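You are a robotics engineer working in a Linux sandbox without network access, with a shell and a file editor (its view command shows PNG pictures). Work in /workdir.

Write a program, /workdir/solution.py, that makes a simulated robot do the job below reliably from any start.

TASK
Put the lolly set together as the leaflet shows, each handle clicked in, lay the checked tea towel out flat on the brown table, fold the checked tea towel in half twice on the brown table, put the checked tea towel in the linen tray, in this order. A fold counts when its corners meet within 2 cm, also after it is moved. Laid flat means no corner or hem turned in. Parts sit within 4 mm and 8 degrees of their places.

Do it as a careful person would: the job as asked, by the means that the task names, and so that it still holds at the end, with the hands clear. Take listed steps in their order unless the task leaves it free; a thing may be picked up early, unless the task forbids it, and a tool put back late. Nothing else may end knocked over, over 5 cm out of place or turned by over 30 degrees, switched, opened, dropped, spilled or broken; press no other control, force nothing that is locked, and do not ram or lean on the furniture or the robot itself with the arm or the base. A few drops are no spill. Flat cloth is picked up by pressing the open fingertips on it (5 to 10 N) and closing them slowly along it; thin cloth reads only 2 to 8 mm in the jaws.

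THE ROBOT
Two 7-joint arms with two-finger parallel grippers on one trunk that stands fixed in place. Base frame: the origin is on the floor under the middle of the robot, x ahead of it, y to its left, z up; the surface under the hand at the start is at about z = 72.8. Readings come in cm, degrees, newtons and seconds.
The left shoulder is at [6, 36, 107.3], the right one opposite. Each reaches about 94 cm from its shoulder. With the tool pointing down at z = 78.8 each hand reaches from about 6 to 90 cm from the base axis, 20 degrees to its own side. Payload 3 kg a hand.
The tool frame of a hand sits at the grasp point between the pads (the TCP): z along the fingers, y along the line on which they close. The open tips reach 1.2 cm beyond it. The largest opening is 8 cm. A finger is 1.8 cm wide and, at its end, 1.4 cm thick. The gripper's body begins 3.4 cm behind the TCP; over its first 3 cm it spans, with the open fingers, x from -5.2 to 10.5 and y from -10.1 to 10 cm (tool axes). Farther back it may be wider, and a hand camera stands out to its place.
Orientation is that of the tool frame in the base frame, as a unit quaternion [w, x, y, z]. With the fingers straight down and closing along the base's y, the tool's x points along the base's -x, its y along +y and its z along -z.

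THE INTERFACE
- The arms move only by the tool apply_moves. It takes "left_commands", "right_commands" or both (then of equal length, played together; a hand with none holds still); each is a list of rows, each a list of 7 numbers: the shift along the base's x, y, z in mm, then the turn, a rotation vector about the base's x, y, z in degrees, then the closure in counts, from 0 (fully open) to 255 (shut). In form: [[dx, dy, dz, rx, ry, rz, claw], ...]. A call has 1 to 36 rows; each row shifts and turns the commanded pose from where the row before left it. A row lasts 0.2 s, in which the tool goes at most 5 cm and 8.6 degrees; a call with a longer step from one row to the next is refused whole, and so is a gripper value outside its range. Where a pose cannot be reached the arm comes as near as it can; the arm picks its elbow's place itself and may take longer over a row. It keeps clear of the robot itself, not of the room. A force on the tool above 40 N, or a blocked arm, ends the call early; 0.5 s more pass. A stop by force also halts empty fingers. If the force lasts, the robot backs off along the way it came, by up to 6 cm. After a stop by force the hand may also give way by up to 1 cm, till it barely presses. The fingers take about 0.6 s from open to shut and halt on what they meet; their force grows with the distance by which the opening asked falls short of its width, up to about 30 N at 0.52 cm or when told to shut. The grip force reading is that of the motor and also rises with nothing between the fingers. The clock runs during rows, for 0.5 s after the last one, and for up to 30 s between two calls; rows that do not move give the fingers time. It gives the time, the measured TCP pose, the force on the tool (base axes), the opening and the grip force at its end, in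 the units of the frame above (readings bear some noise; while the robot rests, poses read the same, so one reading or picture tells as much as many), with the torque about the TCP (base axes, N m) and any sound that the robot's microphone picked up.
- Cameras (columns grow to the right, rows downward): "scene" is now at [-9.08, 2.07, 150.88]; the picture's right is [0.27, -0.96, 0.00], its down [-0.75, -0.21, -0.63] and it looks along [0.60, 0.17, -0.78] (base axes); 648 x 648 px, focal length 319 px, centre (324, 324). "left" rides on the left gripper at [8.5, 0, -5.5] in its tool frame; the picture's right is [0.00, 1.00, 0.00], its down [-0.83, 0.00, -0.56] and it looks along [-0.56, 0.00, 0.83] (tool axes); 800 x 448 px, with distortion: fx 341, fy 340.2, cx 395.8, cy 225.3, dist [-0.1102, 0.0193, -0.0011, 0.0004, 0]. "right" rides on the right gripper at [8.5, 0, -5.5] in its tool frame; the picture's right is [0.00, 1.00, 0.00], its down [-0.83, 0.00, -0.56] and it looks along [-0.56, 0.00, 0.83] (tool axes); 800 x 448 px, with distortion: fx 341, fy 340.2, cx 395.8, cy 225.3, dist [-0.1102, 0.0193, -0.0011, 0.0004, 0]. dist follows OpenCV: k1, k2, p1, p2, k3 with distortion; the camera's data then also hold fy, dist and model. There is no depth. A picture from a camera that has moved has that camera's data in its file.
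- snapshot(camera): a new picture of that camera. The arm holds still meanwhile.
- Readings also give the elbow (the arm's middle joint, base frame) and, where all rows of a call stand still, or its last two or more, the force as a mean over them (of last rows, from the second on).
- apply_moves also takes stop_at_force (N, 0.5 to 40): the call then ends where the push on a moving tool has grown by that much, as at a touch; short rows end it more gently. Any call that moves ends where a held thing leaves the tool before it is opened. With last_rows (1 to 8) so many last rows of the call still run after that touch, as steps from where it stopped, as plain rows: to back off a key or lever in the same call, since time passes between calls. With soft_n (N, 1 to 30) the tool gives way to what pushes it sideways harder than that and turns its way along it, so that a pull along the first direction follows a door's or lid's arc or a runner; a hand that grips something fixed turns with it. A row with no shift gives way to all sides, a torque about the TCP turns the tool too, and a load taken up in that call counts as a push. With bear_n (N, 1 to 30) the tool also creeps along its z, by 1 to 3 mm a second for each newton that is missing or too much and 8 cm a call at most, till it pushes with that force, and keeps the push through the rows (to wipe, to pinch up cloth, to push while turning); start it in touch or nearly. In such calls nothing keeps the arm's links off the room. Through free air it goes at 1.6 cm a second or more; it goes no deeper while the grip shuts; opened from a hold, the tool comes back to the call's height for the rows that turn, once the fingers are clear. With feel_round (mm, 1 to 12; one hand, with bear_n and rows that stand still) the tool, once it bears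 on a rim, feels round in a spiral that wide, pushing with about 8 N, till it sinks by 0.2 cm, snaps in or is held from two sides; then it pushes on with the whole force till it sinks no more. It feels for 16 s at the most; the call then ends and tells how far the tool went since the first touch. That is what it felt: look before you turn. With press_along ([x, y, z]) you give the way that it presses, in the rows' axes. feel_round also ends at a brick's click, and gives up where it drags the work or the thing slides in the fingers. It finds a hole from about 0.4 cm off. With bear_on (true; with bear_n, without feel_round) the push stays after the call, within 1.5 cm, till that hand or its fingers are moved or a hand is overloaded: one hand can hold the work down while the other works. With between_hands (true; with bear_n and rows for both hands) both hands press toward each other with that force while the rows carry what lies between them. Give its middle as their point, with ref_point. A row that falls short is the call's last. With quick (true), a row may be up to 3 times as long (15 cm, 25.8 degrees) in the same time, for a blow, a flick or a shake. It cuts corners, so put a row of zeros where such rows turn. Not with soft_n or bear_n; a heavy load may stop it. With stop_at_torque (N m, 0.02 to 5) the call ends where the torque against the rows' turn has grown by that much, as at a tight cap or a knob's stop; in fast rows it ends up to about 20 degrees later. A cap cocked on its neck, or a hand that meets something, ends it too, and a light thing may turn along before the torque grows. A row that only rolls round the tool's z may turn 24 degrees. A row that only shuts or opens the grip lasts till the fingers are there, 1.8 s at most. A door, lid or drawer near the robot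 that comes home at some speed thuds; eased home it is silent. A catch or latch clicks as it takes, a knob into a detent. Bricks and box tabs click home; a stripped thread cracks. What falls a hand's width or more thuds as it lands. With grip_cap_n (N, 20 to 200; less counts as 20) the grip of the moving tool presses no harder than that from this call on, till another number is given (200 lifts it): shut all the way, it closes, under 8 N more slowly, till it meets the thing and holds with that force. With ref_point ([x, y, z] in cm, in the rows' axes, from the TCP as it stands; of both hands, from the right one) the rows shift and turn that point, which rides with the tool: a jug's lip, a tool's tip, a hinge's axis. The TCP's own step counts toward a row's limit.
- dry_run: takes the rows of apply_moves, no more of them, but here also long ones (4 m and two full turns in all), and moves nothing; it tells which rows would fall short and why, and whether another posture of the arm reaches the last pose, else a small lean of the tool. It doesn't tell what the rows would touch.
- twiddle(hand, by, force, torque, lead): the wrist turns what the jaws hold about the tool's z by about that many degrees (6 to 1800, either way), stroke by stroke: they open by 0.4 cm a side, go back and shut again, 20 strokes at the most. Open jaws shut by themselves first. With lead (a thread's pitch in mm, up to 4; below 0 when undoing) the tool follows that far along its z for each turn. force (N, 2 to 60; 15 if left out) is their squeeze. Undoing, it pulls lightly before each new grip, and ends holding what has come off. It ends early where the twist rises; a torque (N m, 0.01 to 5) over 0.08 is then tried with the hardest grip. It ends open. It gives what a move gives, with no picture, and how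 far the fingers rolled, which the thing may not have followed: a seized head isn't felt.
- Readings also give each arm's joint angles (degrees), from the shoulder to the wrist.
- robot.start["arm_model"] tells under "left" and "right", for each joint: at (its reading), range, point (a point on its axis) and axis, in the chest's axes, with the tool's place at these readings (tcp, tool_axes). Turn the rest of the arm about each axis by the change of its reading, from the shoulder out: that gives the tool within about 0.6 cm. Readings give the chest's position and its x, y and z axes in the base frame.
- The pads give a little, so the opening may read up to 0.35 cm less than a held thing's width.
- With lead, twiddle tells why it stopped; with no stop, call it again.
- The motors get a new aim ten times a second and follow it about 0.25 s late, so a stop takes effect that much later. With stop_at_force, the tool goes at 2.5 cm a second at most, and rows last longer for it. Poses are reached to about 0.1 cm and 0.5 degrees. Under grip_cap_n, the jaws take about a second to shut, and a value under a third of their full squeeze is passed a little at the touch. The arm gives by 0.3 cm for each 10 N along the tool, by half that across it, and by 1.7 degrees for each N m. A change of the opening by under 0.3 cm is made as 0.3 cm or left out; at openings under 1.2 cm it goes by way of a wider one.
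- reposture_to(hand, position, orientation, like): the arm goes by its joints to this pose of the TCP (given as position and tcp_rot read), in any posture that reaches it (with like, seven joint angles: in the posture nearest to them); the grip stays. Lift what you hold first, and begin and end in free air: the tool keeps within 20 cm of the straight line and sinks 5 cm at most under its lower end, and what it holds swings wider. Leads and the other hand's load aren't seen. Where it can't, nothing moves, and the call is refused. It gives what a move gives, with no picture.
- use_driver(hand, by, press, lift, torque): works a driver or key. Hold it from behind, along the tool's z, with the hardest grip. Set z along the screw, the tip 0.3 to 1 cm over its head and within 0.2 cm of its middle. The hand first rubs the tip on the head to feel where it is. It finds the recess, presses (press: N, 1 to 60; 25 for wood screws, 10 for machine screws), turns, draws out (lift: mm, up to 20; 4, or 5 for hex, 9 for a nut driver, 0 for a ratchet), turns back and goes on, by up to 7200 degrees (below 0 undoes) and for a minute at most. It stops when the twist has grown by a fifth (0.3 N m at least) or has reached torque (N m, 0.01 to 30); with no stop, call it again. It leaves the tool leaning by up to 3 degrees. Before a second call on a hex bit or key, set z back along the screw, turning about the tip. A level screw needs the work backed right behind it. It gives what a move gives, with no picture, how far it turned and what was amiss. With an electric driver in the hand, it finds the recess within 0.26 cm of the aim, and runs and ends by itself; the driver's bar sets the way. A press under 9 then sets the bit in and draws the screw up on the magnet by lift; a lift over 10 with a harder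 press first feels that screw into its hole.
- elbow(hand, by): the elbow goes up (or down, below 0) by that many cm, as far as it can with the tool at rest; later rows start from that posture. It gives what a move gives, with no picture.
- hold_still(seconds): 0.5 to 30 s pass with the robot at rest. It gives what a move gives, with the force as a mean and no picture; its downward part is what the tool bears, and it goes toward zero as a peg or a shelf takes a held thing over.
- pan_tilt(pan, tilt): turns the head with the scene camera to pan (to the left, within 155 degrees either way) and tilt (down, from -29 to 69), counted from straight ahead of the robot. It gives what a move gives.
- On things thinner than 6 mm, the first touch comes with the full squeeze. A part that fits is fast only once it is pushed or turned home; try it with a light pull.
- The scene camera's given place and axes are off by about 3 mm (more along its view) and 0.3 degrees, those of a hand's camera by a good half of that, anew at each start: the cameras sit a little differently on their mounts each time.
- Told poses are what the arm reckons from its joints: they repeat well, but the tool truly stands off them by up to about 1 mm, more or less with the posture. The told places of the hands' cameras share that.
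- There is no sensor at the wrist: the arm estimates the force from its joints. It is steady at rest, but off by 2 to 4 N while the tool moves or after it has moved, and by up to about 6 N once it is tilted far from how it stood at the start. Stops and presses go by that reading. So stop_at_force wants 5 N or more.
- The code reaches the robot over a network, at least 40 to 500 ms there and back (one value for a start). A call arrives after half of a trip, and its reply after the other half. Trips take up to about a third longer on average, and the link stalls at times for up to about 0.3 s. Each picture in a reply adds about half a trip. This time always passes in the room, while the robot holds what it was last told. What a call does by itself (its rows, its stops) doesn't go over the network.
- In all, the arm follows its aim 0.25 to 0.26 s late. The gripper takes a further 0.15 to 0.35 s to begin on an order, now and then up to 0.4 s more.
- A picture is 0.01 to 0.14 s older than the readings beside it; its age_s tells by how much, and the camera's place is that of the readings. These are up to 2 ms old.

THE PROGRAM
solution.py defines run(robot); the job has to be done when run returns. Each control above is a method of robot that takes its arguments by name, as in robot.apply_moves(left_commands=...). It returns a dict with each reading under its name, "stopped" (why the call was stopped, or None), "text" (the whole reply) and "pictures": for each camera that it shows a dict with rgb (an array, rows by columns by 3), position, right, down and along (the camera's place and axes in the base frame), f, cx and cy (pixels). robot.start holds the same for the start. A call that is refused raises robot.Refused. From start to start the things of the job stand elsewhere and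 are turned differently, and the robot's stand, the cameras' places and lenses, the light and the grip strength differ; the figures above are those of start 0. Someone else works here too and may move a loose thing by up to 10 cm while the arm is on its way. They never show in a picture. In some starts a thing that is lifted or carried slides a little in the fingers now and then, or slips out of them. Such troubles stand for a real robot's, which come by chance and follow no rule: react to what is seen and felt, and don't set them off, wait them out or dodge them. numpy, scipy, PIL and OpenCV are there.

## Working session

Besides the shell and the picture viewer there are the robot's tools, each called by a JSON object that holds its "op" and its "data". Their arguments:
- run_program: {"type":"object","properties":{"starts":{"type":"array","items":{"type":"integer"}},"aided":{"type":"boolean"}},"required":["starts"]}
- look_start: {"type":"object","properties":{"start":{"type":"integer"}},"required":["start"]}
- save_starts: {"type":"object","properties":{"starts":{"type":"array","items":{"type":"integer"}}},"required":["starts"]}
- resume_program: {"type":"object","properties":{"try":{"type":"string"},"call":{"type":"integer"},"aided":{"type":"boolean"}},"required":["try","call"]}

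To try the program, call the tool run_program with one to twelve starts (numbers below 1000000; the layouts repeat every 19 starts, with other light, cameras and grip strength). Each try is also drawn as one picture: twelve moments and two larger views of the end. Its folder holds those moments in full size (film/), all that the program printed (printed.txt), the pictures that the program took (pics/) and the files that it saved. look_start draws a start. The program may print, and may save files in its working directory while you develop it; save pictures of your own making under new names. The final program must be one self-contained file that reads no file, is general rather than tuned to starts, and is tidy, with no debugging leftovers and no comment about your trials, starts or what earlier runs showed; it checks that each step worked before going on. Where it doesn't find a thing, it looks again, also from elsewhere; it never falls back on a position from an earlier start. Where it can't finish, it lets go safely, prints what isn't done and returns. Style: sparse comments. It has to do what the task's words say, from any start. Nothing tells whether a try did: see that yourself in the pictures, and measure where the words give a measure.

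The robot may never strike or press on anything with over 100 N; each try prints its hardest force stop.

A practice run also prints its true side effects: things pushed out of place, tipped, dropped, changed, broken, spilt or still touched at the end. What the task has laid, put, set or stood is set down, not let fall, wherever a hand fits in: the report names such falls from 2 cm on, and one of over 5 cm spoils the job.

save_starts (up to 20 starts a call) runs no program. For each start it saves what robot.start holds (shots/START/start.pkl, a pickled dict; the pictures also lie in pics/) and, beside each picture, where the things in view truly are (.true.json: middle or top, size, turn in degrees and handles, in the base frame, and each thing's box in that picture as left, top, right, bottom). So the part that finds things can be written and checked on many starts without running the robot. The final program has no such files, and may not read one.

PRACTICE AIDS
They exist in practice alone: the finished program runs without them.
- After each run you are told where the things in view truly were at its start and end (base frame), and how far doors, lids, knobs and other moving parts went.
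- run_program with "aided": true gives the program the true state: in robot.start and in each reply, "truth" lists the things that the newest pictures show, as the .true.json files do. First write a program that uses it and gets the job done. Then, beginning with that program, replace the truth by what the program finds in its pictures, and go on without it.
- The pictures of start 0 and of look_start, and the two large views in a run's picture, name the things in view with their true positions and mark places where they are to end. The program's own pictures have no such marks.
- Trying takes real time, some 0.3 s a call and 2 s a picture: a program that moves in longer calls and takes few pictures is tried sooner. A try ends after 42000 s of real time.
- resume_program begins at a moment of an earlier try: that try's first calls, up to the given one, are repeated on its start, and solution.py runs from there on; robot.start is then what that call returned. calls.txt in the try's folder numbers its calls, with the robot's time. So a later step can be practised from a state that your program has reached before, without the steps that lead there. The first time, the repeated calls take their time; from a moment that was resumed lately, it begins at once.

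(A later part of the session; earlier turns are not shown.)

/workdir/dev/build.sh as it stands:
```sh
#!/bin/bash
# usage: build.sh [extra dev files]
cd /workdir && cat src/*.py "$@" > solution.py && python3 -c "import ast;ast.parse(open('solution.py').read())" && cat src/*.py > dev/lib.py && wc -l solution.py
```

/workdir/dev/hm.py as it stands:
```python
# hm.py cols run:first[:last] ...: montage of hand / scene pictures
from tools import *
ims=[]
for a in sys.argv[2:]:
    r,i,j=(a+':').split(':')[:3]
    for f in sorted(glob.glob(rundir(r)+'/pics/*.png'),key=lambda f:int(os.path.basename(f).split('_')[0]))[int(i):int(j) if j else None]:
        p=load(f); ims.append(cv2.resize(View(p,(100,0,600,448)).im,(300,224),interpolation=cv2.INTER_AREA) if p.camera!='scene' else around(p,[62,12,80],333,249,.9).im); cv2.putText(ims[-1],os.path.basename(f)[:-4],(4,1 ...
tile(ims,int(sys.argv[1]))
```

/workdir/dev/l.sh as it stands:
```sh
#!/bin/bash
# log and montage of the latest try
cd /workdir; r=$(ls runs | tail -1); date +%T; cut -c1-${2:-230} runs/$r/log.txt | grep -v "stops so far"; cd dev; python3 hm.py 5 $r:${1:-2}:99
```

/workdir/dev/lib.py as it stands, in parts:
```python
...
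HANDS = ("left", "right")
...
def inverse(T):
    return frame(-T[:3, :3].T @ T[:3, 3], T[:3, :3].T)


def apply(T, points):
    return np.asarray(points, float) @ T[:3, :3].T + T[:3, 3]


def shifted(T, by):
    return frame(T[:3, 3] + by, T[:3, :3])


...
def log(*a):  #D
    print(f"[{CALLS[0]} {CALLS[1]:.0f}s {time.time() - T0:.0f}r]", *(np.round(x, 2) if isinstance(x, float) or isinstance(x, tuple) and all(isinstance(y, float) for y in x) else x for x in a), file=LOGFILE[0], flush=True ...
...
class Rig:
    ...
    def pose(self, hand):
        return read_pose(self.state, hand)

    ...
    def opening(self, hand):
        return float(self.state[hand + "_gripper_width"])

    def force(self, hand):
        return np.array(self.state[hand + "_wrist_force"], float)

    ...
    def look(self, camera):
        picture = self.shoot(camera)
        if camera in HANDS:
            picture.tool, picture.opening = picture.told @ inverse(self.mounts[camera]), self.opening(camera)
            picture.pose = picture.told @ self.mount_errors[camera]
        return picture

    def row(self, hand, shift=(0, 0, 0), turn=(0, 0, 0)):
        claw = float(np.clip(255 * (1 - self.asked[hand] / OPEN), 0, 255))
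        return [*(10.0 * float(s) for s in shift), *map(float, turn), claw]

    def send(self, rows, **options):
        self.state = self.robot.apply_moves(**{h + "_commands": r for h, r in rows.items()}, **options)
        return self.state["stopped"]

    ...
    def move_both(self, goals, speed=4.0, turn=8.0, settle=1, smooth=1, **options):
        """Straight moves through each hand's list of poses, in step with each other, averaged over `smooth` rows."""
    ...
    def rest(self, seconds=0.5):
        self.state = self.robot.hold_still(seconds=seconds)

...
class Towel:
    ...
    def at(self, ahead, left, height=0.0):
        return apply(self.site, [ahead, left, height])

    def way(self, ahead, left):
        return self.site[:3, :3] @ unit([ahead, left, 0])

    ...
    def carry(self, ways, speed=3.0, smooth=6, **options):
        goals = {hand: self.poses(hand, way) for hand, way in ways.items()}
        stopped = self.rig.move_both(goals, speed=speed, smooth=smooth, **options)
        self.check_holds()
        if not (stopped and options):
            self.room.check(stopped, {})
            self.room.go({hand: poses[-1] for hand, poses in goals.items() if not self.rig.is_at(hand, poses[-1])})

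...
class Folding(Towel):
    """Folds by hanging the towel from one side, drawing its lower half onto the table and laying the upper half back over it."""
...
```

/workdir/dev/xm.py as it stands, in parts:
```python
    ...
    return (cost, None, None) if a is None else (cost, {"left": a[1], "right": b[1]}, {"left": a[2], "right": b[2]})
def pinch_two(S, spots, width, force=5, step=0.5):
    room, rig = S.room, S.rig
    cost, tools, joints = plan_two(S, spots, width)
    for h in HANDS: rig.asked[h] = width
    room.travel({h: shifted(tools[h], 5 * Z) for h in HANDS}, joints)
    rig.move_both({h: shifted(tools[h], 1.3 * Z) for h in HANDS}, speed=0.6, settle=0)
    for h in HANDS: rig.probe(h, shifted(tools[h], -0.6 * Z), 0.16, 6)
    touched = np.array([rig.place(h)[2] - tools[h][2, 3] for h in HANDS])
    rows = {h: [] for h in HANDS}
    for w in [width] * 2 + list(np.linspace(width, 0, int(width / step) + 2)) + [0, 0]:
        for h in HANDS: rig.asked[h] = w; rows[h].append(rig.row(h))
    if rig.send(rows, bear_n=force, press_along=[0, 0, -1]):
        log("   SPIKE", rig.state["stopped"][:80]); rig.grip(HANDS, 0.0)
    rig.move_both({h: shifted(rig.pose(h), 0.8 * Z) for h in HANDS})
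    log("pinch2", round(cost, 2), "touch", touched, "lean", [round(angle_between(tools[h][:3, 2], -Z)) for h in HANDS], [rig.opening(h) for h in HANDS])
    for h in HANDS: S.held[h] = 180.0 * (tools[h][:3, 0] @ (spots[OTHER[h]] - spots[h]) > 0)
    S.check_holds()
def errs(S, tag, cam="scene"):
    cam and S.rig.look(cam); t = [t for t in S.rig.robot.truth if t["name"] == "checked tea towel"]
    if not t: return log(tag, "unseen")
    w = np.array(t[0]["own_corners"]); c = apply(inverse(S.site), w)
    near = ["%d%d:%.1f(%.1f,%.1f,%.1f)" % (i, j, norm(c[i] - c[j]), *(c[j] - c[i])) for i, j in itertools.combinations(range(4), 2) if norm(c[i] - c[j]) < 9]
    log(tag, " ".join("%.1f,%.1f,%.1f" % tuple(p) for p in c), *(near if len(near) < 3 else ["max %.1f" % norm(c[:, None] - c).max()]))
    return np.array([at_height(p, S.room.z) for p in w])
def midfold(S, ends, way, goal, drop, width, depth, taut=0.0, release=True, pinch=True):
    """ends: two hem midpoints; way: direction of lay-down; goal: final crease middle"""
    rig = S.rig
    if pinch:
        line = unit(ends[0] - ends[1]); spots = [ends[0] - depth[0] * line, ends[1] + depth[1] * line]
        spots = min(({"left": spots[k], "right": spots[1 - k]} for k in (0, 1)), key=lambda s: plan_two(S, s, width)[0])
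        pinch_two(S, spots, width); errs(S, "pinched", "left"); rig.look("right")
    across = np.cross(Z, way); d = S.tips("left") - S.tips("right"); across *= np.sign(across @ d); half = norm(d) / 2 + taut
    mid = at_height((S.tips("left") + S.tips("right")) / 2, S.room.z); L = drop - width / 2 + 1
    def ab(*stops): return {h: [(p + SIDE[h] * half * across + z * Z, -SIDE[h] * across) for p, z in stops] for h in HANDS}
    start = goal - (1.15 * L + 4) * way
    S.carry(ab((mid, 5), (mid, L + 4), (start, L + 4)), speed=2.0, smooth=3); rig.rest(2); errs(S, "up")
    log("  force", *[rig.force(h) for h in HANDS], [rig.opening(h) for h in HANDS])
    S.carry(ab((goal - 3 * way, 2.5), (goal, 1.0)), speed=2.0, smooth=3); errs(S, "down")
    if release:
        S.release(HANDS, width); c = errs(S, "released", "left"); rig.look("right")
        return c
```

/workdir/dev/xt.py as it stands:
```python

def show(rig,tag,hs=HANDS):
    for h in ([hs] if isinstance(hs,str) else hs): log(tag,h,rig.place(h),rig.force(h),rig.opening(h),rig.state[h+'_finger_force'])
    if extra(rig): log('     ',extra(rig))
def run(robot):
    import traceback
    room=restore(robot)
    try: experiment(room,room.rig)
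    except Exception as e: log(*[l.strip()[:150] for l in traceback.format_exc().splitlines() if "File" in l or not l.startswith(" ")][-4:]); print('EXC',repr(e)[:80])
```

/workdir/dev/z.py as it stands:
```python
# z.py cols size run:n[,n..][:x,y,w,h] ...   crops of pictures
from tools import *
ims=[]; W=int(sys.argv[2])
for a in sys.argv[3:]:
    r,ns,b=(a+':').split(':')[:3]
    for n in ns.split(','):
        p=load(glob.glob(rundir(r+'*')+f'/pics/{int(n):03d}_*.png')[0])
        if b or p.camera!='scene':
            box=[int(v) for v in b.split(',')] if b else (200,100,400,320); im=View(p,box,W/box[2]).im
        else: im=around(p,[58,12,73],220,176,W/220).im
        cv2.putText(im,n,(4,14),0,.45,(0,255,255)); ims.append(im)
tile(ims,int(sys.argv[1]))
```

```bash
cd /workdir/dev; ./l.sh 4
```

```text
06:42:18
[4 1039s 98r] flat 18.0,-10.7,0.1 -17.5,-10.5,-0.0 -18.2,-11.0,-0.0 17.6,-11.1,0.2 03:0.6(-0.5,-0.5,0.1) 12:0.8(-0.6,-0.4,0.0)
[6 1041s 99r] [0.37 2.4  0.  ] 37.35 26.0
[14 1065s 145r] pinch2 0.0 touch [0.13 0.31] lean [0, 0] [0.42, 0.47]
[15 1065s 146r] pinched 15.3,-11.2,0.1 -15.5,-10.5,-0.0 -16.2,-10.9,-0.0 14.2,-11.9,0.2 03:1.3(-1.1,-0.7,0.1) 12:0.8(-0.6,-0.4,0.0)
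[19 1074s 173r] up -15.8,-11.6,3.0 -18.3,-11.2,3.0 -18.5,-12.0,3.2 -16.0,-12.9,5.0 max 3.5
[19 1074s 173r]   force [ 1.9 -1.3 -0.2] [-0.5  2.2  0.3] [0.42, 0.47]
[21 1078s 188r] down -11.5,-11.7,-0.0 -11.9,-11.5,-0.0 -12.0,-12.3,-0.0 -8.7,-12.9,-0.0 max 3.4
[24 1083s 194r] released -11.6,-11.7,-0.0 -11.9,-11.5,-0.0 -12.0,-12.3,-0.0 -8.7,-12.9,-0.0 max 3.4
[34 1107s 258r] pinch2 0.0 touch [0.28 0.51] lean [0, 0] [0.65, 1.38]
[35 1107s 262r] pinched -10.5,-11.6,-0.0 -10.4,-11.6,0.1 -10.2,-12.0,0.3 -8.2,-12.7,-0.0 max 2.6
[39 1115s 288r] up -15.1,-11.8,2.7 -16.2,-11.5,3.2 -16.4,-12.0,3.3 -9.6,-8.6,-0.0 max 8.3
[39 1115s 288r]   force [ 1.5 -2.2  0.2] [-1.6  1.3  0.1] [0.65, 1.38]
[41 1119s 306r] down -10.7,-11.6,1.0 -10.7,-11.3,1.5 -10.9,-11.7,1.7 -9.3,-8.6,-0.0 max 3.9
[44 1123s 315r] released -10.8,-11.6,0.9 -10.9,-11.2,1.4 -11.1,-11.6,1.6 -9.3,-8.6,-0.0 max 3.9
[48 1129s 319r] parked -10.8,-11.6,0.9 -10.9,-11.2,1.4 -11.1,-11.6,1.6 -9.3,-8.6,-0.0 max 3.9
```

View /workdir/dev/a.png

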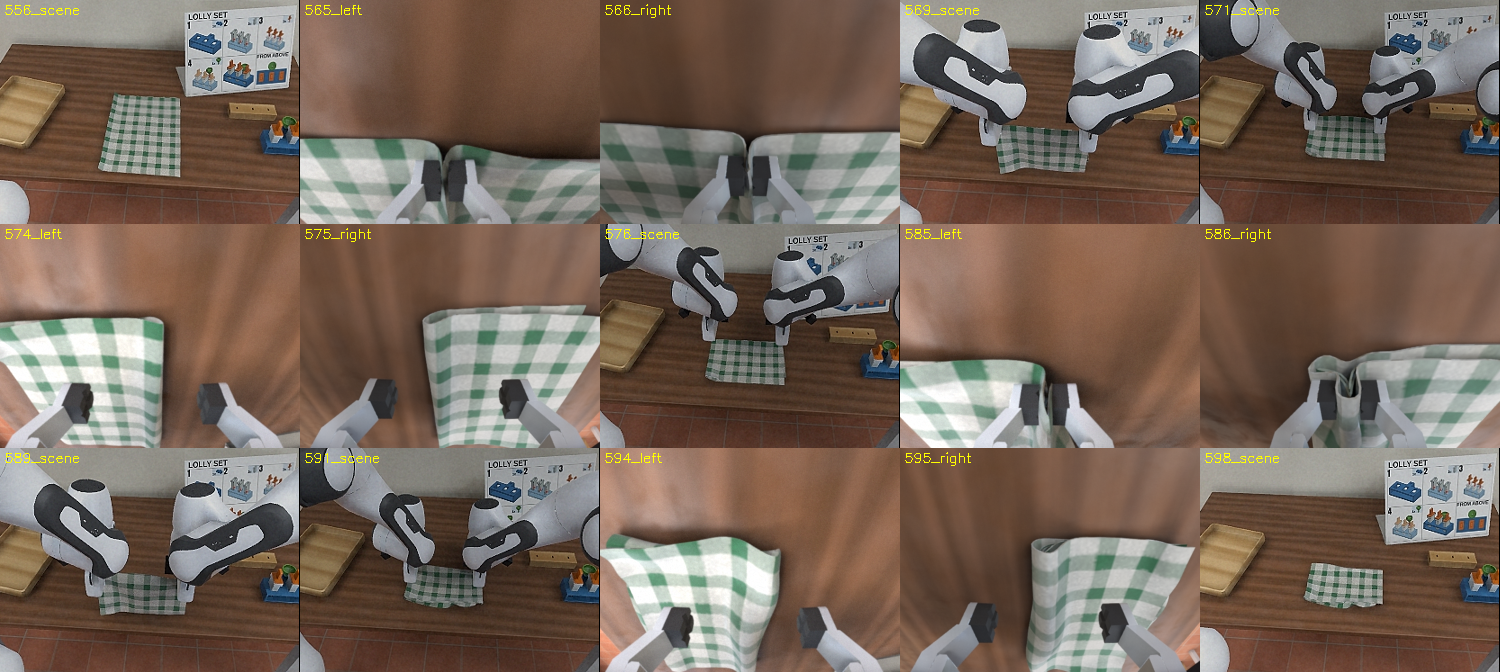

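```bash
cd /workdir/dev; python3 z.py 3 520 060:556,564,569,571:270,200,170,140 060:566,575:0,0,800,448; ls ../runs/060_start13/film
```

```text
00_973s.png
01_1031s.png
02_1038s.png
03_1038s.png
04_1040s.png
05_1041s.png
06_1079s.png
07_1083s.png
08_1115s.png
09_1119s.png
10_1129s.png
11_1129s.pngTraceback (most recent call last):
  File "/workdir/dev/z.py", line 7, in <module>
    p=load(glob.glob(rundir(r+'*')+f'/pics/{int(n):03d}_*.png')[0])
           ~~~~~~~~~~~~~~~~~~~~~~~~~~~~~~~~~~~~~~~~~~~~~~~~~~~~^^^
IndexError: list index out of range
```

View /workdir/dev/a.png

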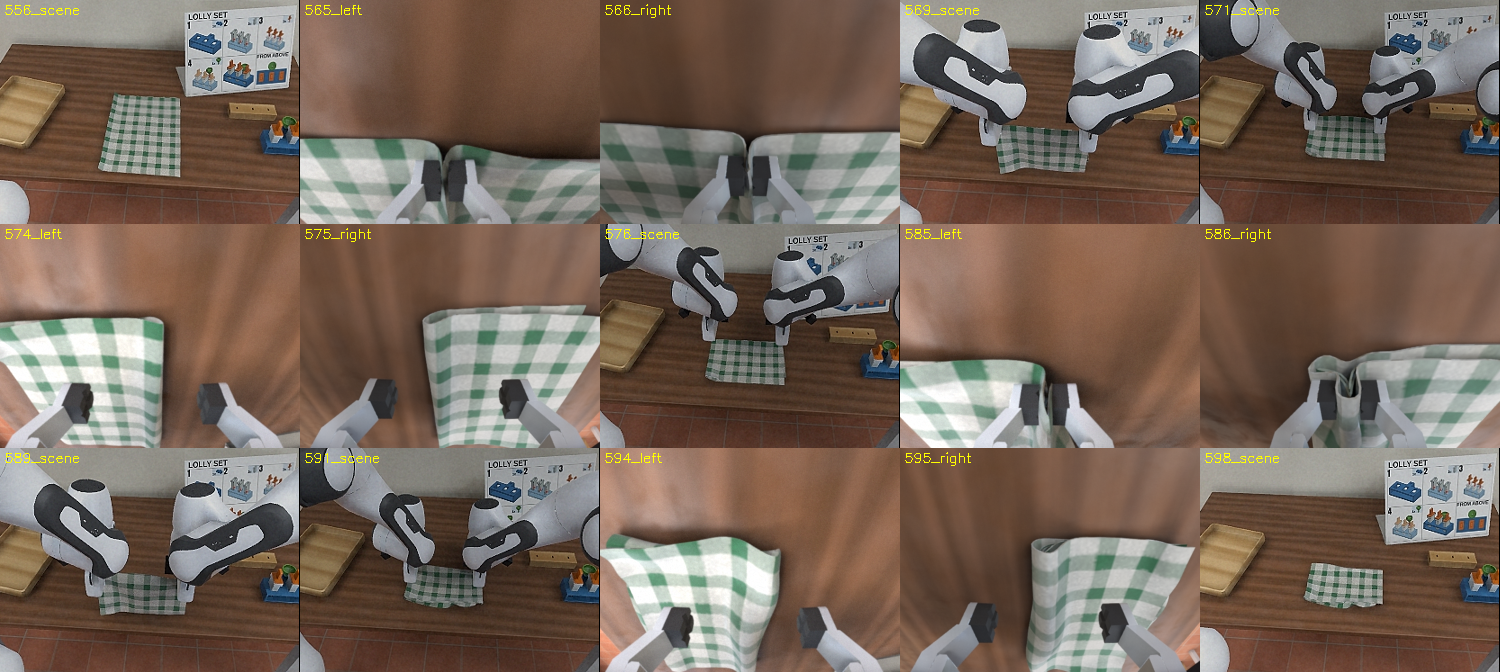

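```bash
cd /workdir/dev; python3 z.py 3 520 060:556,569,571:270,220,170,140 060:565,566,575:0,0,800,448 || rm a.png
```

```text
(no output)
```

View /workdir/dev/a.png

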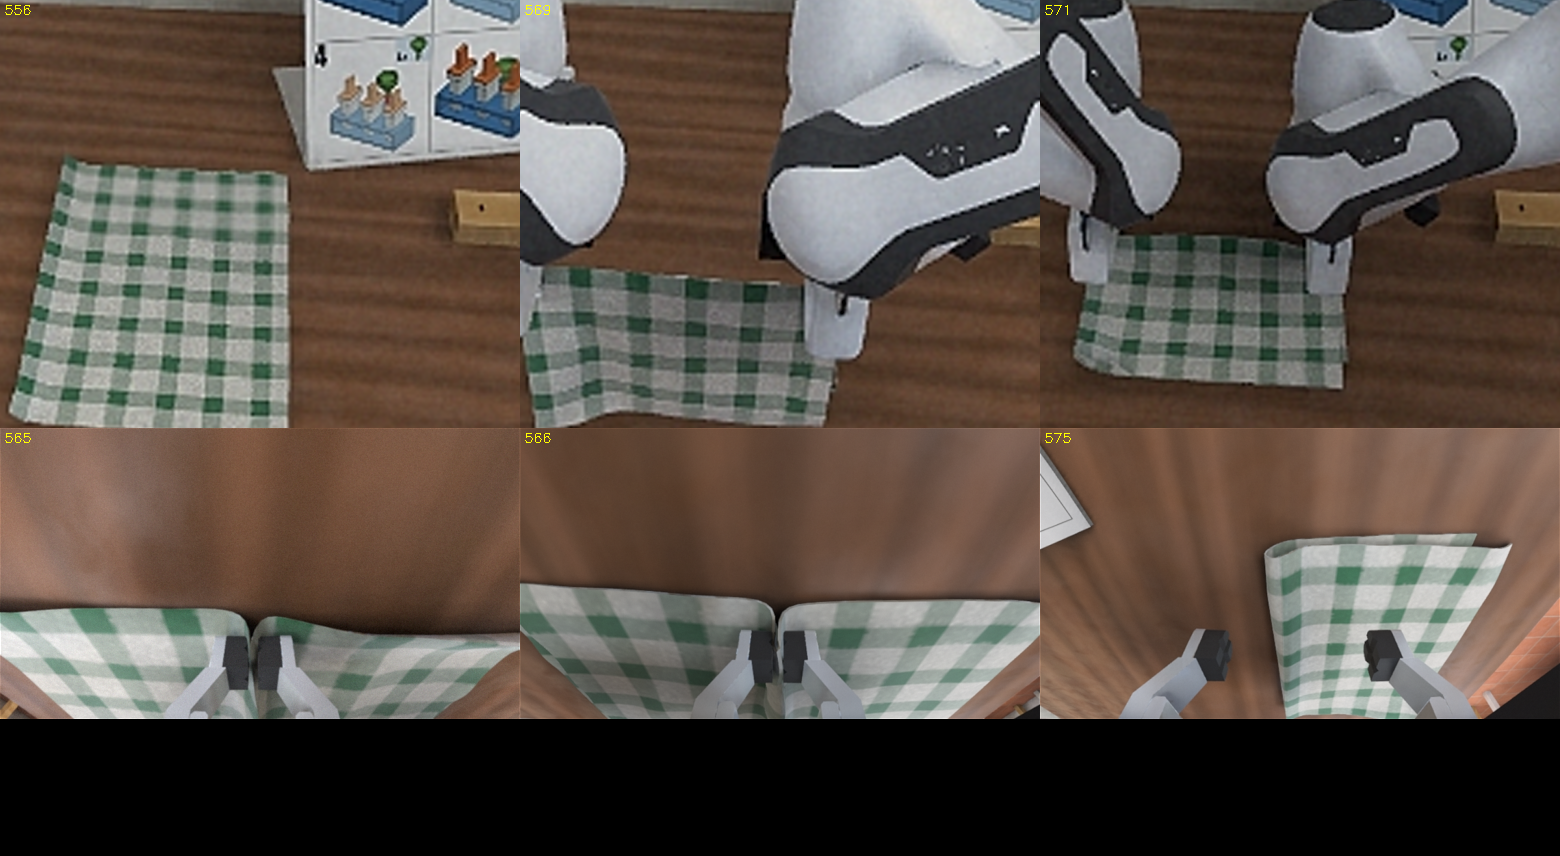

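```bash
cd /workdir; python3 - <<'E'
s=open('dev/xm.py').read()
s=s.replace("width, force=5, step=0.5):","width, force=5, step=0.5, last=0.0):").replace("list(np.linspace(width, 0, int(width / step) + 2)) + [0, 0]","list(np.linspace(width, last, int((width - last) / step) + 2)) + [last] * 2")
s=s.replace("pinch=True):","pinch=True, **po):").replace("pinch_two(S, spots, width);","pinch_two(S, spots, width, **po);")
open('dev/xm.py','w').write(s)
E
cat > dev/x11.py <<'E'
def experiment(room,rig):
    S=Folding(room); c=errs(S,'flat'); m=c.mean(0); P=dict(width=6.5,depth=(1.6,1.6)); P.update(PAR); log(P)
    c=midfold(S,[m,m+25.6*S.way(0,1)],S.way(1,0),S.at(4,1),17.5,**P)
E
cat > dev/bx.sh <<'E'
#!/bin/bash
# bx.sh xfile "params"
cd /workdir/dev; echo "PAR=dict($2)" > /tmp/par.py; ./build.sh /tmp/ctx.py /tmp/par.py dev/xt.py dev/xm.py dev/$1.py >/dev/null
E
cat > dev/ll.sh <<'E'
#!/bin/bash
# ll.sh n [pattern]: logs of the last n tries
cd /workdir; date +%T; for r in $(ls runs | tail -$1); do echo "== $r"; grep -E "${2:-.}" runs/$r/log.txt | grep -v "stops so far" | cut -c1-${3:-200}; done
E
chmod +x dev/bx.sh dev/ll.sh; dev/bx.sh x11 "last=0.8"
```

```text
(no output)
```

{"op": "resume_program", "data": {"try": "059_start13", "call": 490, "aided": true}}

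```text
start 13: the program ran to its end; ended at 1080 s after 24 calls; force stops 0; side effects: none; picture: runs/061_start13/film.png
truly, at the start (base frame, cm): lolly stand middle [63.2, -24.7, 75.1], turned -84.0 degrees; filling funnel middle [46.2, -9.8, 75.7], turned -95.0 degrees; lolly mould middle [55.9, -9.8, 76.6], turned -90.0 degrees; lolly mould middle [51.9, -18.6, 76.6], turned -96.0 degrees; lolly mould middle [50.9, -37.4, 76.6], turned -78.0 degrees; lolly handle middle [54.1, 0.1, 74.6], turned 65.0 degrees; lolly handle middle [62.6, -42.0, 74.6], turned 114.0 degrees; lolly handle middle [68.7, -7.9, 74.6], turned 146.0 degrees; checked tea towel middle [65.1, 17.1, 75.1], its own corners [[56.9, 12.7, 73.1], [64.3, 4.2, 74.3], [75.3, 28.1, 73.1], [60.7, 28.8, 73.2]], 25% lying open; brown table top [74.2, 15.3, 73.0], turned -84.0 degrees; tray top [60.6, 60.0, 73.6], turned -95.0 degrees; drying block middle [75.0, -23.3, 74.5], turned -84.0 degrees; lolly set leaflet middle [95.6, -16.6, 86.2], turned -72.0 degrees
truly, at the end (base frame, cm): lolly stand middle [62.9, -34.7, 75.1], turned -84.0 degrees; filling funnel middle [66.6, -34.2, 77.3], turned -95.0 degrees; lolly mould middle [62.0, -40.4, 77.4], turned -84.0 degrees; lolly mould middle [60.6, -29.2, 77.4], turned -84.0 degrees; lolly mould middle [61.3, -34.8, 77.4], turned -84.0 degrees; lolly handle middle [60.6, -29.2, 80.3], turned 96.0 degrees; lolly handle middle [62.0, -40.4, 80.3], turned 96.0 degrees; lolly handle middle [61.3, -34.8, 80.3], turned 96.0 degrees; checked tea towel middle [56.7, 12.0, 73.4], its own corners [[49.3, -0.9, 73.1], [49.0, -0.7, 73.1], [49.0, -1.5, 73.2], [52.0, -1.7, 73.1]], 27% lying open; brown table top [74.2, 15.3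, 73.0], turned -84.0 degrees; tray top [60.6, 60.0, 73.6], turned -95.0 degrees; drying block middle [74.9, -23.9, 74.5], turned -84.0 degrees; lolly set leaflet middle [95.6, -16.6, 86.2], turned -72.0 degrees; linen tray middle [60.6, 60.0, 74.7], turned -95.0 degrees
```

```bash
cd /workdir; dev/bx.sh x11 "width=8.0,force=9,depth=(3.0,3.0)"
```

```text
(no output)
```

{"op": "resume_program", "data": {"try": "059_start13", "call": 490, "aided": true}}

```text
start 13: the program ran to its end; ended at 1086 s after 23 calls; force stops 0; side effects: none; picture: runs/062_start13/film.png
truly, at the start (base frame, cm): lolly stand middle [63.2, -24.7, 75.1], turned -84.0 degrees; filling funnel middle [46.2, -9.8, 75.7], turned -95.0 degrees; lolly mould middle [55.9, -9.8, 76.6], turned -90.0 degrees; lolly mould middle [51.9, -18.6, 76.6], turned -96.0 degrees; lolly mould middle [50.9, -37.4, 76.6], turned -78.0 degrees; lolly handle middle [54.1, 0.1, 74.6], turned 65.0 degrees; lolly handle middle [62.6, -42.0, 74.6], turned 114.0 degrees; lolly handle middle [68.7, -7.9, 74.6], turned 146.0 degrees; checked tea towel middle [65.1, 17.1, 75.1], its own corners [[56.9, 12.7, 73.1], [64.3, 4.2, 74.3], [75.3, 28.1, 73.1], [60.7, 28.8, 73.2]], 25% lying open; brown table top [74.2, 15.3, 73.0], turned -84.0 degrees; tray top [60.6, 60.0, 73.6], turned -95.0 degrees; drying block middle [75.0, -23.3, 74.5], turned -84.0 degrees; lolly set leaflet middle [95.6, -16.6, 86.2], turned -72.0 degrees
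truly, at the end (base frame, cm): lolly stand middle [62.9, -34.7, 75.1], turned -84.0 degrees; filling funnel middle [66.6, -34.2, 77.3], turned -95.0 degrees; lolly mould middle [62.0, -40.4, 77.4], turned -84.0 degrees; lolly mould middle [60.6, -29.2, 77.4], turned -84.0 degrees; lolly mould middle [61.3, -34.8, 77.4], turned -84.0 degrees; lolly handle middle [60.6, -29.2, 80.3], turned 96.0 degrees; lolly handle middle [62.0, -40.4, 80.3], turned 96.0 degrees; lolly handle middle [61.3, -34.8, 80.3], turned 96.0 degrees; checked tea towel middle [59.4, 12.6, 73.7], its own corners [[53.3, 0.5, 73.1], [51.0, -0.2, 73.1], [50.6, -0.9, 73.1], [54.2, 0.5, 73.1]], 25% lying open; brown table top [74.2, 15.3, 73.0], turned -84.0 degrees; tray top [60.6, 60.0, 73.6], turned -95.0 degrees; drying block middle [74.9, -23.9, 74.5], turned -84.0 degrees; lolly set leaflet middle [95.6, -16.6, 86.2], turned -72.0 degrees; linen tray middle [60.6, 60.0, 74.7], turned -95.0 degrees
```

```bash
cd /workdir; dev/ll.sh 2
```

```text
06:48:32
== 061_start13
[4 1039s 3r] flat 18.0,-10.7,0.1 -17.5,-10.5,-0.0 -18.2,-11.0,-0.0 17.6,-11.1,0.2 03:0.6(-0.5,-0.5,0.1) 12:0.8(-0.6,-0.4,0.0)
[4 1039s 3r] {'width': 6.5, 'depth': (1.6, 1.6), 'last': 0.8}
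[11 1060s 42r]    SPIKE stopped in row 17 (right hand): the held thing left the tool; the commanded pose
[13 1063s 52r] pinch2 0.0 touch [0.12 0.31] lean [0, 0] [0.42, 0.47]
[14 1063s 53r] pinched 15.4,-11.1,0.1 -15.5,-10.6,-0.0 -16.1,-11.0,-0.0 14.1,-12.0,0.2 03:1.6(-1.3,-0.9,0.1) 12:0.7(-0.5,-0.4,0.0)
[18 1071s 78r] up -15.7,-11.5,2.9 -17.9,-11.2,3.0 -18.0,-11.9,3.2 -16.1,-12.9,4.9 max 3.1
[18 1071s 78r]   force [ 3.1 -1.4  1.2] [-0.8  1.3  0. ] [0.42, 0.47]
[20 1076s 94r] down -11.8,-11.5,-0.0 -12.1,-11.3,-0.0 -12.2,-12.2,0.1 -9.2,-12.6,-0.0 max 3.2
[23 1080s 103r] released -11.8,-11.5,-0.0 -12.1,-11.3,-0.0 -12.2,-12.1,0.1 -9.2,-12.6,-0.0 max 3.2
== 062_start13
[4 1039s 3r] flat 18.0,-10.7,0.1 -17.5,-10.5,-0.0 -18.2,-11.0,-0.0 17.6,-11.1,0.2 03:0.6(-0.5,-0.5,0.1) 12:0.8(-0.6,-0.4,0.0)
[4 1039s 3r] {'width': 8.0, 'depth': (3.0, 3.0), 'force': 9}
[12 1068s 60r] pinch2 0.0 touch [0.11 0.28] lean [0, 0] [0.47, 0.39]
[13 1068s 61r] pinched 13.0,-11.6,0.2 -13.8,-10.4,-0.0 -14.5,-11.0,-0.0 12.1,-11.8,0.4 03:1.0(-0.9,-0.2,0.2) 12:0.8(-0.7,-0.5,0.0)
[17 1076s 89r] up -14.7,-11.3,4.7 -17.2,-10.8,4.3 -17.3,-11.9,4.4 -14.6,-11.1,4.6 max 2.8
[17 1076s 89r]   force [ 2.4 -1.1  0.5] [-0.1  1.3  0.4] [0.47, 0.39]
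[19 1081s 109r] down -7.5,-10.8,-0.0 -9.0,-11.0,1.3 -10.2,-11.9,1.1 -6.7,-10.9,-0.0 max 3.8
[22 1085s 118r] released -7.7,-10.6,-0.0 -10.1,-11.0,-0.0 -10.5,-11.7,-0.0 -6.8,-10.7,-0.0 max 3.9
```

```bash
cd /workdir/dev; rm a.png; ls ../runs/062_start13/pics | tail -6 | paste -s; n=($(ls ../runs/062_start13/pics/*.png | tail -6 | xargs -n1 basename | cut -d_ -f1)); python3 z.py 3 500 062:${n[0]},${n[1]},${n[4]},${n[5]}:0,0,800,448 062:${n[2]},${n[3]}:255,255,200,112
```

```text
570_scene.json	570_scene.png	573_left.json	573_left.png	574_right.json	574_right.png
```

View /workdir/dev/a.png

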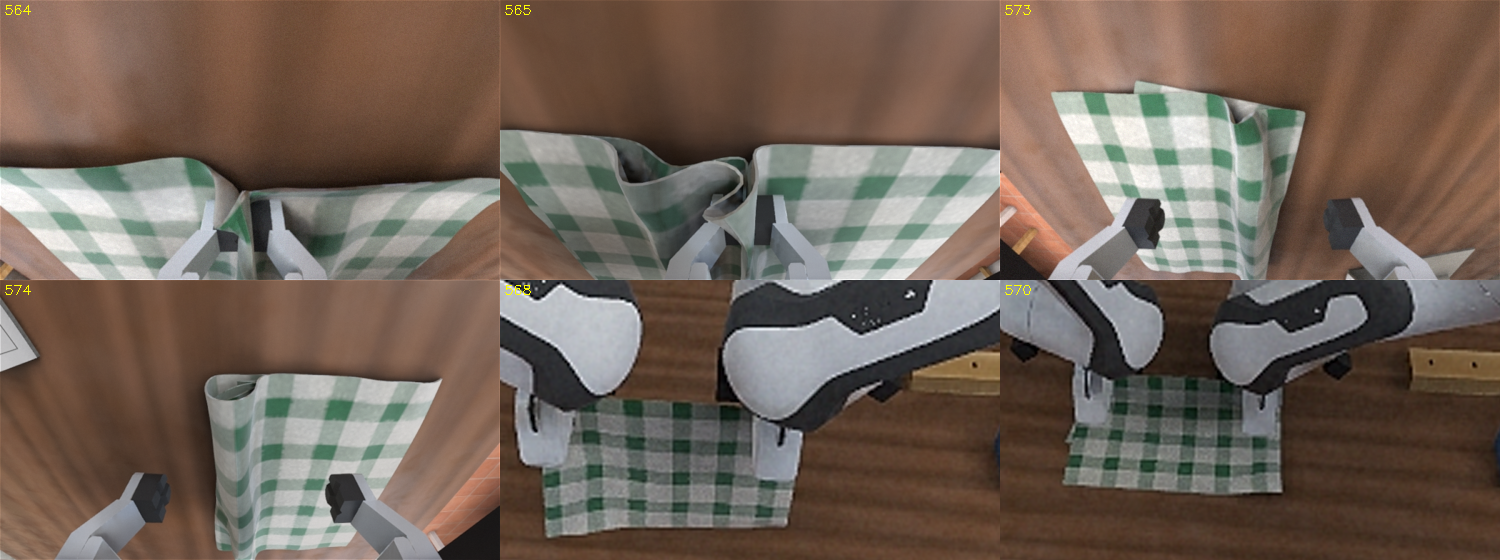

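```bash
cd /workdir; dev/bx.sh x11 "force=11"
```

```text
(no output)
```

{"op": "resume_program", "data": {"try": "059_start13", "call": 490, "aided": true}}

```text
start 13: the program ran to its end; ended at 1086 s after 24 calls; force stops 0; side effects: none; picture: runs/063_start13/film.png
truly, at the start (base frame, cm): lolly stand middle [63.2, -24.7, 75.1], turned -84.0 degrees; filling funnel middle [46.2, -9.8, 75.7], turned -95.0 degrees; lolly mould middle [55.9, -9.8, 76.6], turned -90.0 degrees; lolly mould middle [51.9, -18.6, 76.6], turned -96.0 degrees; lolly mould middle [50.9, -37.4, 76.6], turned -78.0 degrees; lolly handle middle [54.1, 0.1, 74.6], turned 65.0 degrees; lolly handle middle [62.6, -42.0, 74.6], turned 114.0 degrees; lolly handle middle [68.7, -7.9, 74.6], turned 146.0 degrees; checked tea towel middle [65.1, 17.1, 75.1], its own corners [[56.9, 12.7, 73.1], [64.3, 4.2, 74.3], [75.3, 28.1, 73.1], [60.7, 28.8, 73.2]], 25% lying open; brown table top [74.2, 15.3, 73.0], turned -84.0 degrees; tray top [60.6, 60.0, 73.6], turned -95.0 degrees; drying block middle [75.0, -23.3, 74.5], turned -84.0 degrees; lolly set leaflet middle [95.6, -16.6, 86.2], turned -72.0 degrees
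truly, at the end (base frame, cm): lolly stand middle [62.9, -34.7, 75.1], turned -84.0 degrees; filling funnel middle [66.6, -34.2, 77.3], turned -95.0 degrees; lolly mould middle [62.0, -40.4, 77.4], turned -84.0 degrees; lolly mould middle [60.6, -29.2, 77.4], turned -84.0 degrees; lolly mould middle [61.3, -34.8, 77.4], turned -84.0 degrees; lolly handle middle [60.6, -29.2, 80.3], turned 96.0 degrees; lolly handle middle [62.0, -40.4, 80.3], turned 96.0 degrees; lolly handle middle [61.3, -34.8, 80.3], turned 96.0 degrees; checked tea towel middle [56.6, 12.1, 73.4], its own corners [[49.2, -0.9, 73.1], [48.9, -0.7, 73.1], [48.9, -1.3, 73.2], [52.0, -1.7, 73.1]], 27% lying open; brown table top [74.2, 15.3, 73.0], turned -84.0 degrees; tray top [60.6, 60.0, 73.6], turned -95.0 degrees; drying block middle [74.9, -23.9, 74.5], turned -84.0 degrees; lolly set leaflet middle [95.6, -16.6, 86.2], turned -72.0 degrees; linen tray middle [60.6, 60.0, 74.7], turned -95.0 degrees
```

```bash
cd /workdir; dev/bx.sh x11 "force=7,width=5.2,depth=(3.0,3.0)"
```

```text
(no output)
```

{"op": "resume_program", "data": {"try": "059_start13", "call": 490, "aided": true}}

```text
start 13: the program ran to its end; ended at 1084 s after 23 calls; force stops 0; side effects: none; picture: runs/064_start13/film.png
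truly, at the start (base frame, cm): lolly stand middle [63.2, -24.7, 75.1], turned -84.0 degrees; filling funnel middle [46.2, -9.8, 75.7], turned -95.0 degrees; lolly mould middle [55.9, -9.8, 76.6], turned -90.0 degrees; lolly mould middle [51.9, -18.6, 76.6], turned -96.0 degrees; lolly mould middle [50.9, -37.4, 76.6], turned -78.0 degrees; lolly handle middle [54.1, 0.1, 74.6], turned 65.0 degrees; lolly handle middle [62.6, -42.0, 74.6], turned 114.0 degrees; lolly handle middle [68.7, -7.9, 74.6], turned 146.0 degrees; checked tea towel middle [65.1, 17.1, 75.1], its own corners [[56.9, 12.7, 73.1], [64.3, 4.2, 74.3], [75.3, 28.1, 73.1], [60.7, 28.8, 73.2]], 25% lying open; brown table top [74.2, 15.3, 73.0], turned -84.0 degrees; tray top [60.6, 60.0, 73.6], turned -95.0 degrees; drying block middle [75.0, -23.3, 74.5], turned -84.0 degrees; lolly set leaflet middle [95.6, -16.6, 86.2], turned -72.0 degrees
truly, at the end (base frame, cm): lolly stand middle [62.9, -34.7, 75.1], turned -84.0 degrees; filling funnel middle [66.6, -34.2, 77.3], turned -95.0 degrees; lolly mould middle [62.0, -40.4, 77.4], turned -84.0 degrees; lolly mould middle [60.6, -29.2, 77.4], turned -84.0 degrees; lolly mould middle [61.3, -34.8, 77.4], turned -84.0 degrees; lolly handle middle [60.6, -29.2, 80.3], turned 96.0 degrees; lolly handle middle [62.0, -40.4, 80.3], turned 96.0 degrees; lolly handle middle [61.3, -34.8, 80.3], turned 96.0 degrees; checked tea towel middle [53.8, 16.6, 73.9], its own corners [[58.9, 22.9, 73.1], [42.5, 13.6, 74.2], [49.2, -1.7, 73.2], [49.3, -0.6, 73.1]], 32% lying open; brown table top [74.2, 15.3, 73.0], turned -84.0 degrees; tray top [60.6, 60.0, 73.6], turned -95.0 degrees; drying block middle [74.9, -23.9, 74.5], turned -84.0 degrees; lolly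 set leaflet middle [95.6, -16.6, 86.2], turned -72.0 degrees; linen tray middle [60.6, 60.0, 74.7], turned -95.0 degrees
```

```bash
cd /workdir; dev/ll.sh 2 "pinch|up|down|rele|SPI|rror"; cd dev; rm a.png; python3 hm.py 6 063_start13:4:99 064_start13:4:99
```

```text
06:53:53
== 063_start13
[11 1062s 43r]    SPIKE stopped in row 14 (right hand): the held thing left the tool; the commanded pose
[13 1068s 65r] pinch2 0.0 touch [0.11 0.32] lean [0, 0] [0.42, 0.57]
[14 1068s 66r] pinched 15.6,-11.0,0.1 -15.4,-10.7,-0.0 -15.8,-11.2,0.1 14.4,-11.8,0.2 03:1.4(-1.2,-0.8,0.1) 12:0.7(-0.4,-0.6,0.1)
[18 1077s 90r] up -15.7,-11.6,3.0 -17.6,-11.2,3.0 -17.7,-11.8,3.2 -16.0,-12.9,4.9 max 3.0
[20 1082s 106r] down -11.9,-11.5,-0.0 -12.2,-11.3,-0.0 -12.3,-12.0,0.1 -9.2,-12.6,-0.0 max 3.3
[23 1086s 112r] released -11.9,-11.5,-0.0 -12.2,-11.3,-0.0 -12.3,-11.9,0.1 -9.2,-12.6,-0.0 max 3.3
== 064_start13
[12 1066s 52r] pinch2 0.0 touch [0.14 0.31] lean [0, 0] [0.36, 0.26]
[13 1066s 53r] pinched 17.0,-10.7,0.1 -16.4,-10.5,-0.0 -16.0,-11.0,0.2 15.7,-11.2,0.4 03:1.5(-1.4,-0.6,0.3) 12:0.7(0.4,-0.5,0.2)
[17 1074s 74r] up -2.0,11.9,-0.0 -17.3,3.8,1.0 -17.9,-12.1,3.9 -16.9,-11.2,3.6 23:1.4(1.0,0.9,-0.3)
[19 1079s 88r] down 0.2,11.1,-0.0 -17.1,3.6,1.1 -12.0,-12.3,0.1 -11.8,-11.2,-0.0 23:1.1(0.2,1.1,-0.1)
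[22 1084s 97r] released 0.2,11.1,-0.0 -17.1,3.6,1.1 -12.0,-12.3,0.1 -11.8,-11.2,-0.0 23:1.1(0.2,1.1,-0.1)
```

View /workdir/dev/a.png

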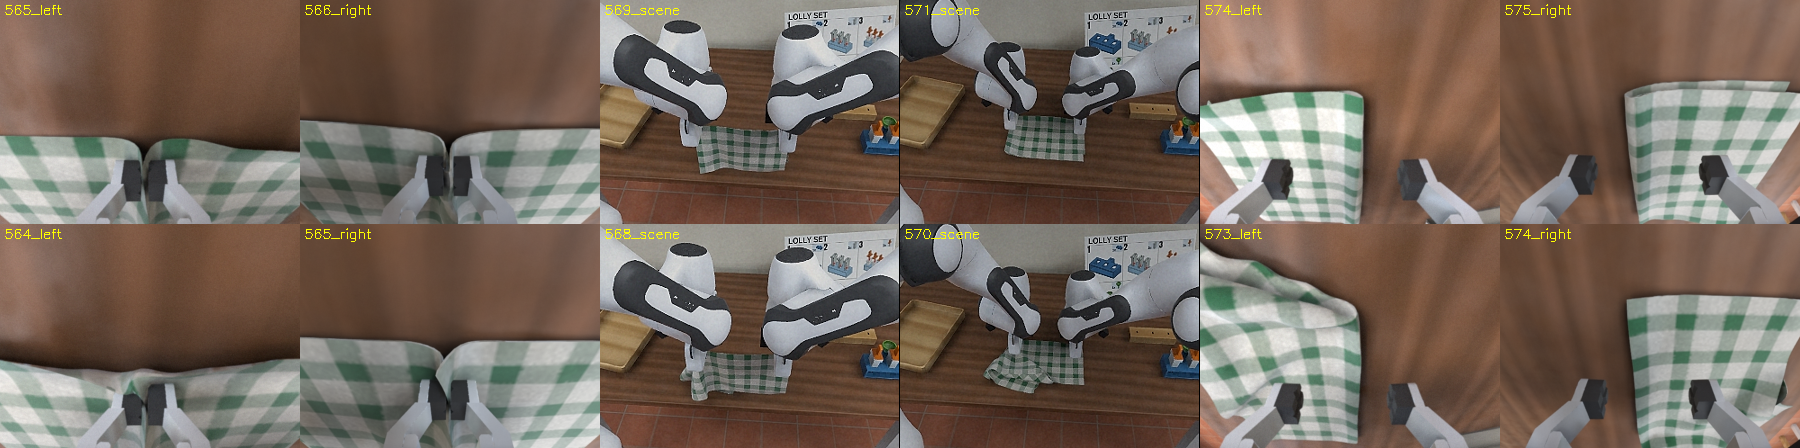

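```bash
cd /workdir; for r in 044 045 046 047 048 049 050 051; do echo == $r; grep -E "pinch|taken|over|\] in|released|patted|rim|down|flat|start|once|twice" runs/${r}_*/log.txt | cut -c1-170 | sed 's/^\[[^]]*\] //' | head -14; done
```

```text
== 044
flat 18.1,26.7,-0.0 -16.5,25.8,-0.0 -17.9,-24.5,-0.0 17.7,-24.9,0.3 0.99 tcp
left patted [-2.3   0.07 -0.04] 1.27 [-0.08 -0.04  3.43]
left patted [-1.73  0.8   0.06] 1.25 [-0.03  0.06  3.41]
right patted [-2.53  0.7  -0.04] 1.3 [-0.12 -0.04  3.43]
right patted [-1.93 -0.36  0.36] 1.3 [-0.06  0.09  3.48]
left patted [-3.71 -0.34  0.06] 1.25 [-0.05 -0.07  3.44]
left patted [-3.99  0.33  0.06] 1.33 [-0.06 -0.06  3.46]
right patted [-2.18  1.2  -0.04] 1.3 [-0.03  0.01  3.47]
right patted [-1.59  0.14  0.46] 1.27 [-0.09  0.03  3.44]
== 045
pinch left [49.26 -5.59 73.14] 6.8 touch -0.15 lean 0 0.29 9.6
pinch right [59.06 -3.22 73.14] 6.8 touch -0.03 lean 12 0.26 25.9
rim -24.1,10.4,30.1 -22.2,10.2,-2.6 -23.5,8.2,-1.9 -23.3,9.7,29.8 0.1 tcp [-23.6   9.9  29. ] [-23.5 -13.5  29. ]
down -12.9,8.5,2.1 -14.2,9.3,-0.0 -12.6,8.3,-0.0 -12.1,7.8,1.8 0.26 tcp [-12.5   8.1   0.9] [ -6.9 -14.1   1. ]
released -13.4,7.9,1.5 -14.2,9.3,-0.0 -12.6,8.3,-0.0 -12.0,7.9,1.2 0.27 tcp
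patted -13.8,7.6,0.8 -14.3,9.4,-0.0 -12.6,8.4,-0.0 -12.0,7.8,1.0 0.27 tcp
patted -13.9,7.7,0.7 -14.4,9.3,-0.0 -12.6,8.4,-0.0 -12.1,7.8,0.7 0.27 tcp
== 046
== 047
down -13.9,7.8,0.9 -14.4,9.3,-0.0 -12.6,8.4,-0.0 -12.1,7.7,0.8 0.27 tcp
pinch left [52.71 17.68 75.  ] [ 4.  -0.8  4.9] 0.31 25.8
pinched -13.1,7.6,2.7 -14.2,9.2,-0.0 -12.4,8.4,-0.0 -11.3,7.5,4.1 0.26 tcp [-6.5  6.5  0.7]
over 15.1,38.5,25.8 14.6,38.8,2.8 12.5,41.8,1.5 15.9,40.3,28.1 0.1 tcp [17.6 44.8 24.6]
== 048
pinch left [47.06 17.52 73.14] 8.0 touch 0.06 lean 0 0.44 25.6
pinched -14.0,6.9,3.4 -14.2,8.1,2.1 -12.6,7.5,1.8 -12.5,7.3,4.2 0.23 tcp [-12.1   7.    0.8]
over 19.6,53.1,32.4 17.8,53.5,30.8 19.0,54.5,30.7 20.0,55.1,33.5 0.09 tcp [19.6 54.9 29.7]
down -5.4,42.4,4.2 -7.0,42.9,2.7 -5.9,44.0,2.7 -5.4,44.3,5.3 0.18 tcp [-5.3 44.4  1.6]
released -4.9,43.0,9.7 -5.3,41.4,0.6 -5.1,42.8,0.6 -4.7,44.2,8.1 0.19 tcp
== 049
down 18.5,54.6,3.3 19.8,55.5,2.7 19.0,53.9,2.4 1.6,53.6,5.5 0.21 tcp [18.3 53.5  1.3]
released 17.4,56.9,2.0 18.8,56.7,1.5 17.2,54.1,2.0 1.5,53.6,5.1 0.23 tcp
patted 17.4,57.5,1.6 17.4,57.2,0.6 17.6,54.0,0.8 1.4,53.6,5.1 0.23 tcp
== 050
== 051
start -13.9,7.7,0.7 -14.4,9.3,-0.0 -12.6,8.4,-0.0 -12.1,7.8,0.7 0.27 tcp
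pinch left [46.95 18.02 73.14] 8.0 touch -0.13 lean 0 0.39 6.0
pinch right [51.59 -1.59 73.14] 8.0 touch 0.17 lean 0 0.44 26.2
taken -13.3,7.0,3.2 -13.5,8.5,1.8 -12.2,7.4,0.7 -11.3,7.9,3.6 0.22 tcp [-12.1   7.4   0.6] [ -9.7 -12.2   0.8]
over 0.6,40.4,27.0 0.2,41.3,24.5 1.2,40.2,24.2 4.2,41.2,21.2 0.14 tcp [ 1.3 40.2 24. ] [ 1.4 20.4 24.3]
in -14.2,40.7,3.9 -14.2,41.4,1.9 -13.2,40.3,1.6 -6.7,41.4,1.7 0.23 tcp [-13.1  40.2   1.4] [-13.1  20.5   1.6]
released -14.5,42.2,3.0 -15.9,40.9,1.0 -13.6,39.8,0.6 -6.4,41.8,1.6 0.25 tcp
```

```bash
cd /workdir; python3 - <<'E'
s=open('dev/xm.py').read()
s=s.replace("pinch=True, **po):","pinch=True, rim=False, **po):")
a=s.index("    start = goal - (1.15")
s=s[:a]+'''    start = goal - (1.15 * L + 4) * way
    if rim:
        start = goal + (S.edge - 7 - apply(inverse(S.site), goal)[0]) * way
    S.carry(ab((mid, 5), (mid, L + 3), (start, L + 3)), speed=2.0, smooth=3); rig.rest(2); errs(S, "up")
    log("  force", *[rig.force(h) for h in HANDS], [rig.opening(h) for h in HANDS], L + 3)
    if rim:
        S.carry(ab((start, 5)), speed=2.0, smooth=2)
    S.carry(ab((goal - 3 * way, 2.5), (goal, 1.0)), speed=2.0, smooth=3); errs(S, "down")
    if release:
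        rows = {h: [] for h in HANDS}
        for w in (1.5, 3, 4.5, 6, 6, 6):
            for h in HANDS: rig.asked[h] = w; rows[h].append(rig.row(h, 0.5 * way))
        rig.send(rows); S.held.clear(); rig.look("right")
        rig.move_both({h: [shifted(rig.pose(h), 2.5 * way + 1.0 * Z), shifted(rig.pose(h), 3.5 * way + 6 * Z)] for h in HANDS}, speed=1.0)
        c = errs(S, "released", "left"); rig.look("right")
        return c
'''
open('dev/xm.py','w').write(s)
E
dev/bx.sh x11 "width=8.0,rim=True"
```

```text
(no output)
```

{"op": "resume_program", "data": {"try": "059_start13", "call": 490, "aided": true}}

```text
start 13: the program ran to its end; ended at 1088 s after 25 calls; force stops 0; side effects: none; picture: runs/065_start13/film.png
truly, at the start (base frame, cm): lolly stand middle [63.2, -24.7, 75.1], turned -84.0 degrees; filling funnel middle [46.2, -9.8, 75.7], turned -95.0 degrees; lolly mould middle [55.9, -9.8, 76.6], turned -90.0 degrees; lolly mould middle [51.9, -18.6, 76.6], turned -96.0 degrees; lolly mould middle [50.9, -37.4, 76.6], turned -78.0 degrees; lolly handle middle [54.1, 0.1, 74.6], turned 65.0 degrees; lolly handle middle [62.6, -42.0, 74.6], turned 114.0 degrees; lolly handle middle [68.7, -7.9, 74.6], turned 146.0 degrees; checked tea towel middle [65.1, 17.1, 75.1], its own corners [[56.9, 12.7, 73.1], [64.3, 4.2, 74.3], [75.3, 28.1, 73.1], [60.7, 28.8, 73.2]], 25% lying open; brown table top [74.2, 15.3, 73.0], turned -84.0 degrees; tray top [60.6, 60.0, 73.6], turned -95.0 degrees; drying block middle [75.0, -23.3, 74.5], turned -84.0 degrees; lolly set leaflet middle [95.6, -16.6, 86.2], turned -72.0 degrees
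truly, at the end (base frame, cm): lolly stand middle [62.9, -34.7, 75.1], turned -84.0 degrees; lolly mould middle [62.0, -40.4, 77.4], turned -84.0 degrees; lolly mould middle [60.6, -29.2, 77.4], turned -84.0 degrees; lolly mould middle [61.3, -34.8, 77.4], turned -84.0 degrees; lolly handle middle [60.6, -29.2, 80.3], turned 96.0 degrees; lolly handle middle [62.0, -40.4, 80.3], turned 96.0 degrees; lolly handle middle [61.3, -34.8, 80.3], turned 96.0 degrees; checked tea towel middle [58.1, 12.5, 73.4], its own corners [[49.7, 0.1, 73.1], [50.5, -0.1, 73.3], [50.4, -0.5, 73.4], [51.5, -0.8, 73.1]], 26% lying open; brown table top [74.2, 15.3, 73.0], turned -84.0 degrees; tray top [60.6, 60.0, 73.6], turned -95.0 degrees; drying block middle [74.9, -23.9, 74.5], turned -84.0 degrees; lolly set leaflet middle [95.6, -16.6, 86.2], turned -72.0 degrees; linen tray middle [60.6, 60.0, 74.7], turned -95.0 degrees
```

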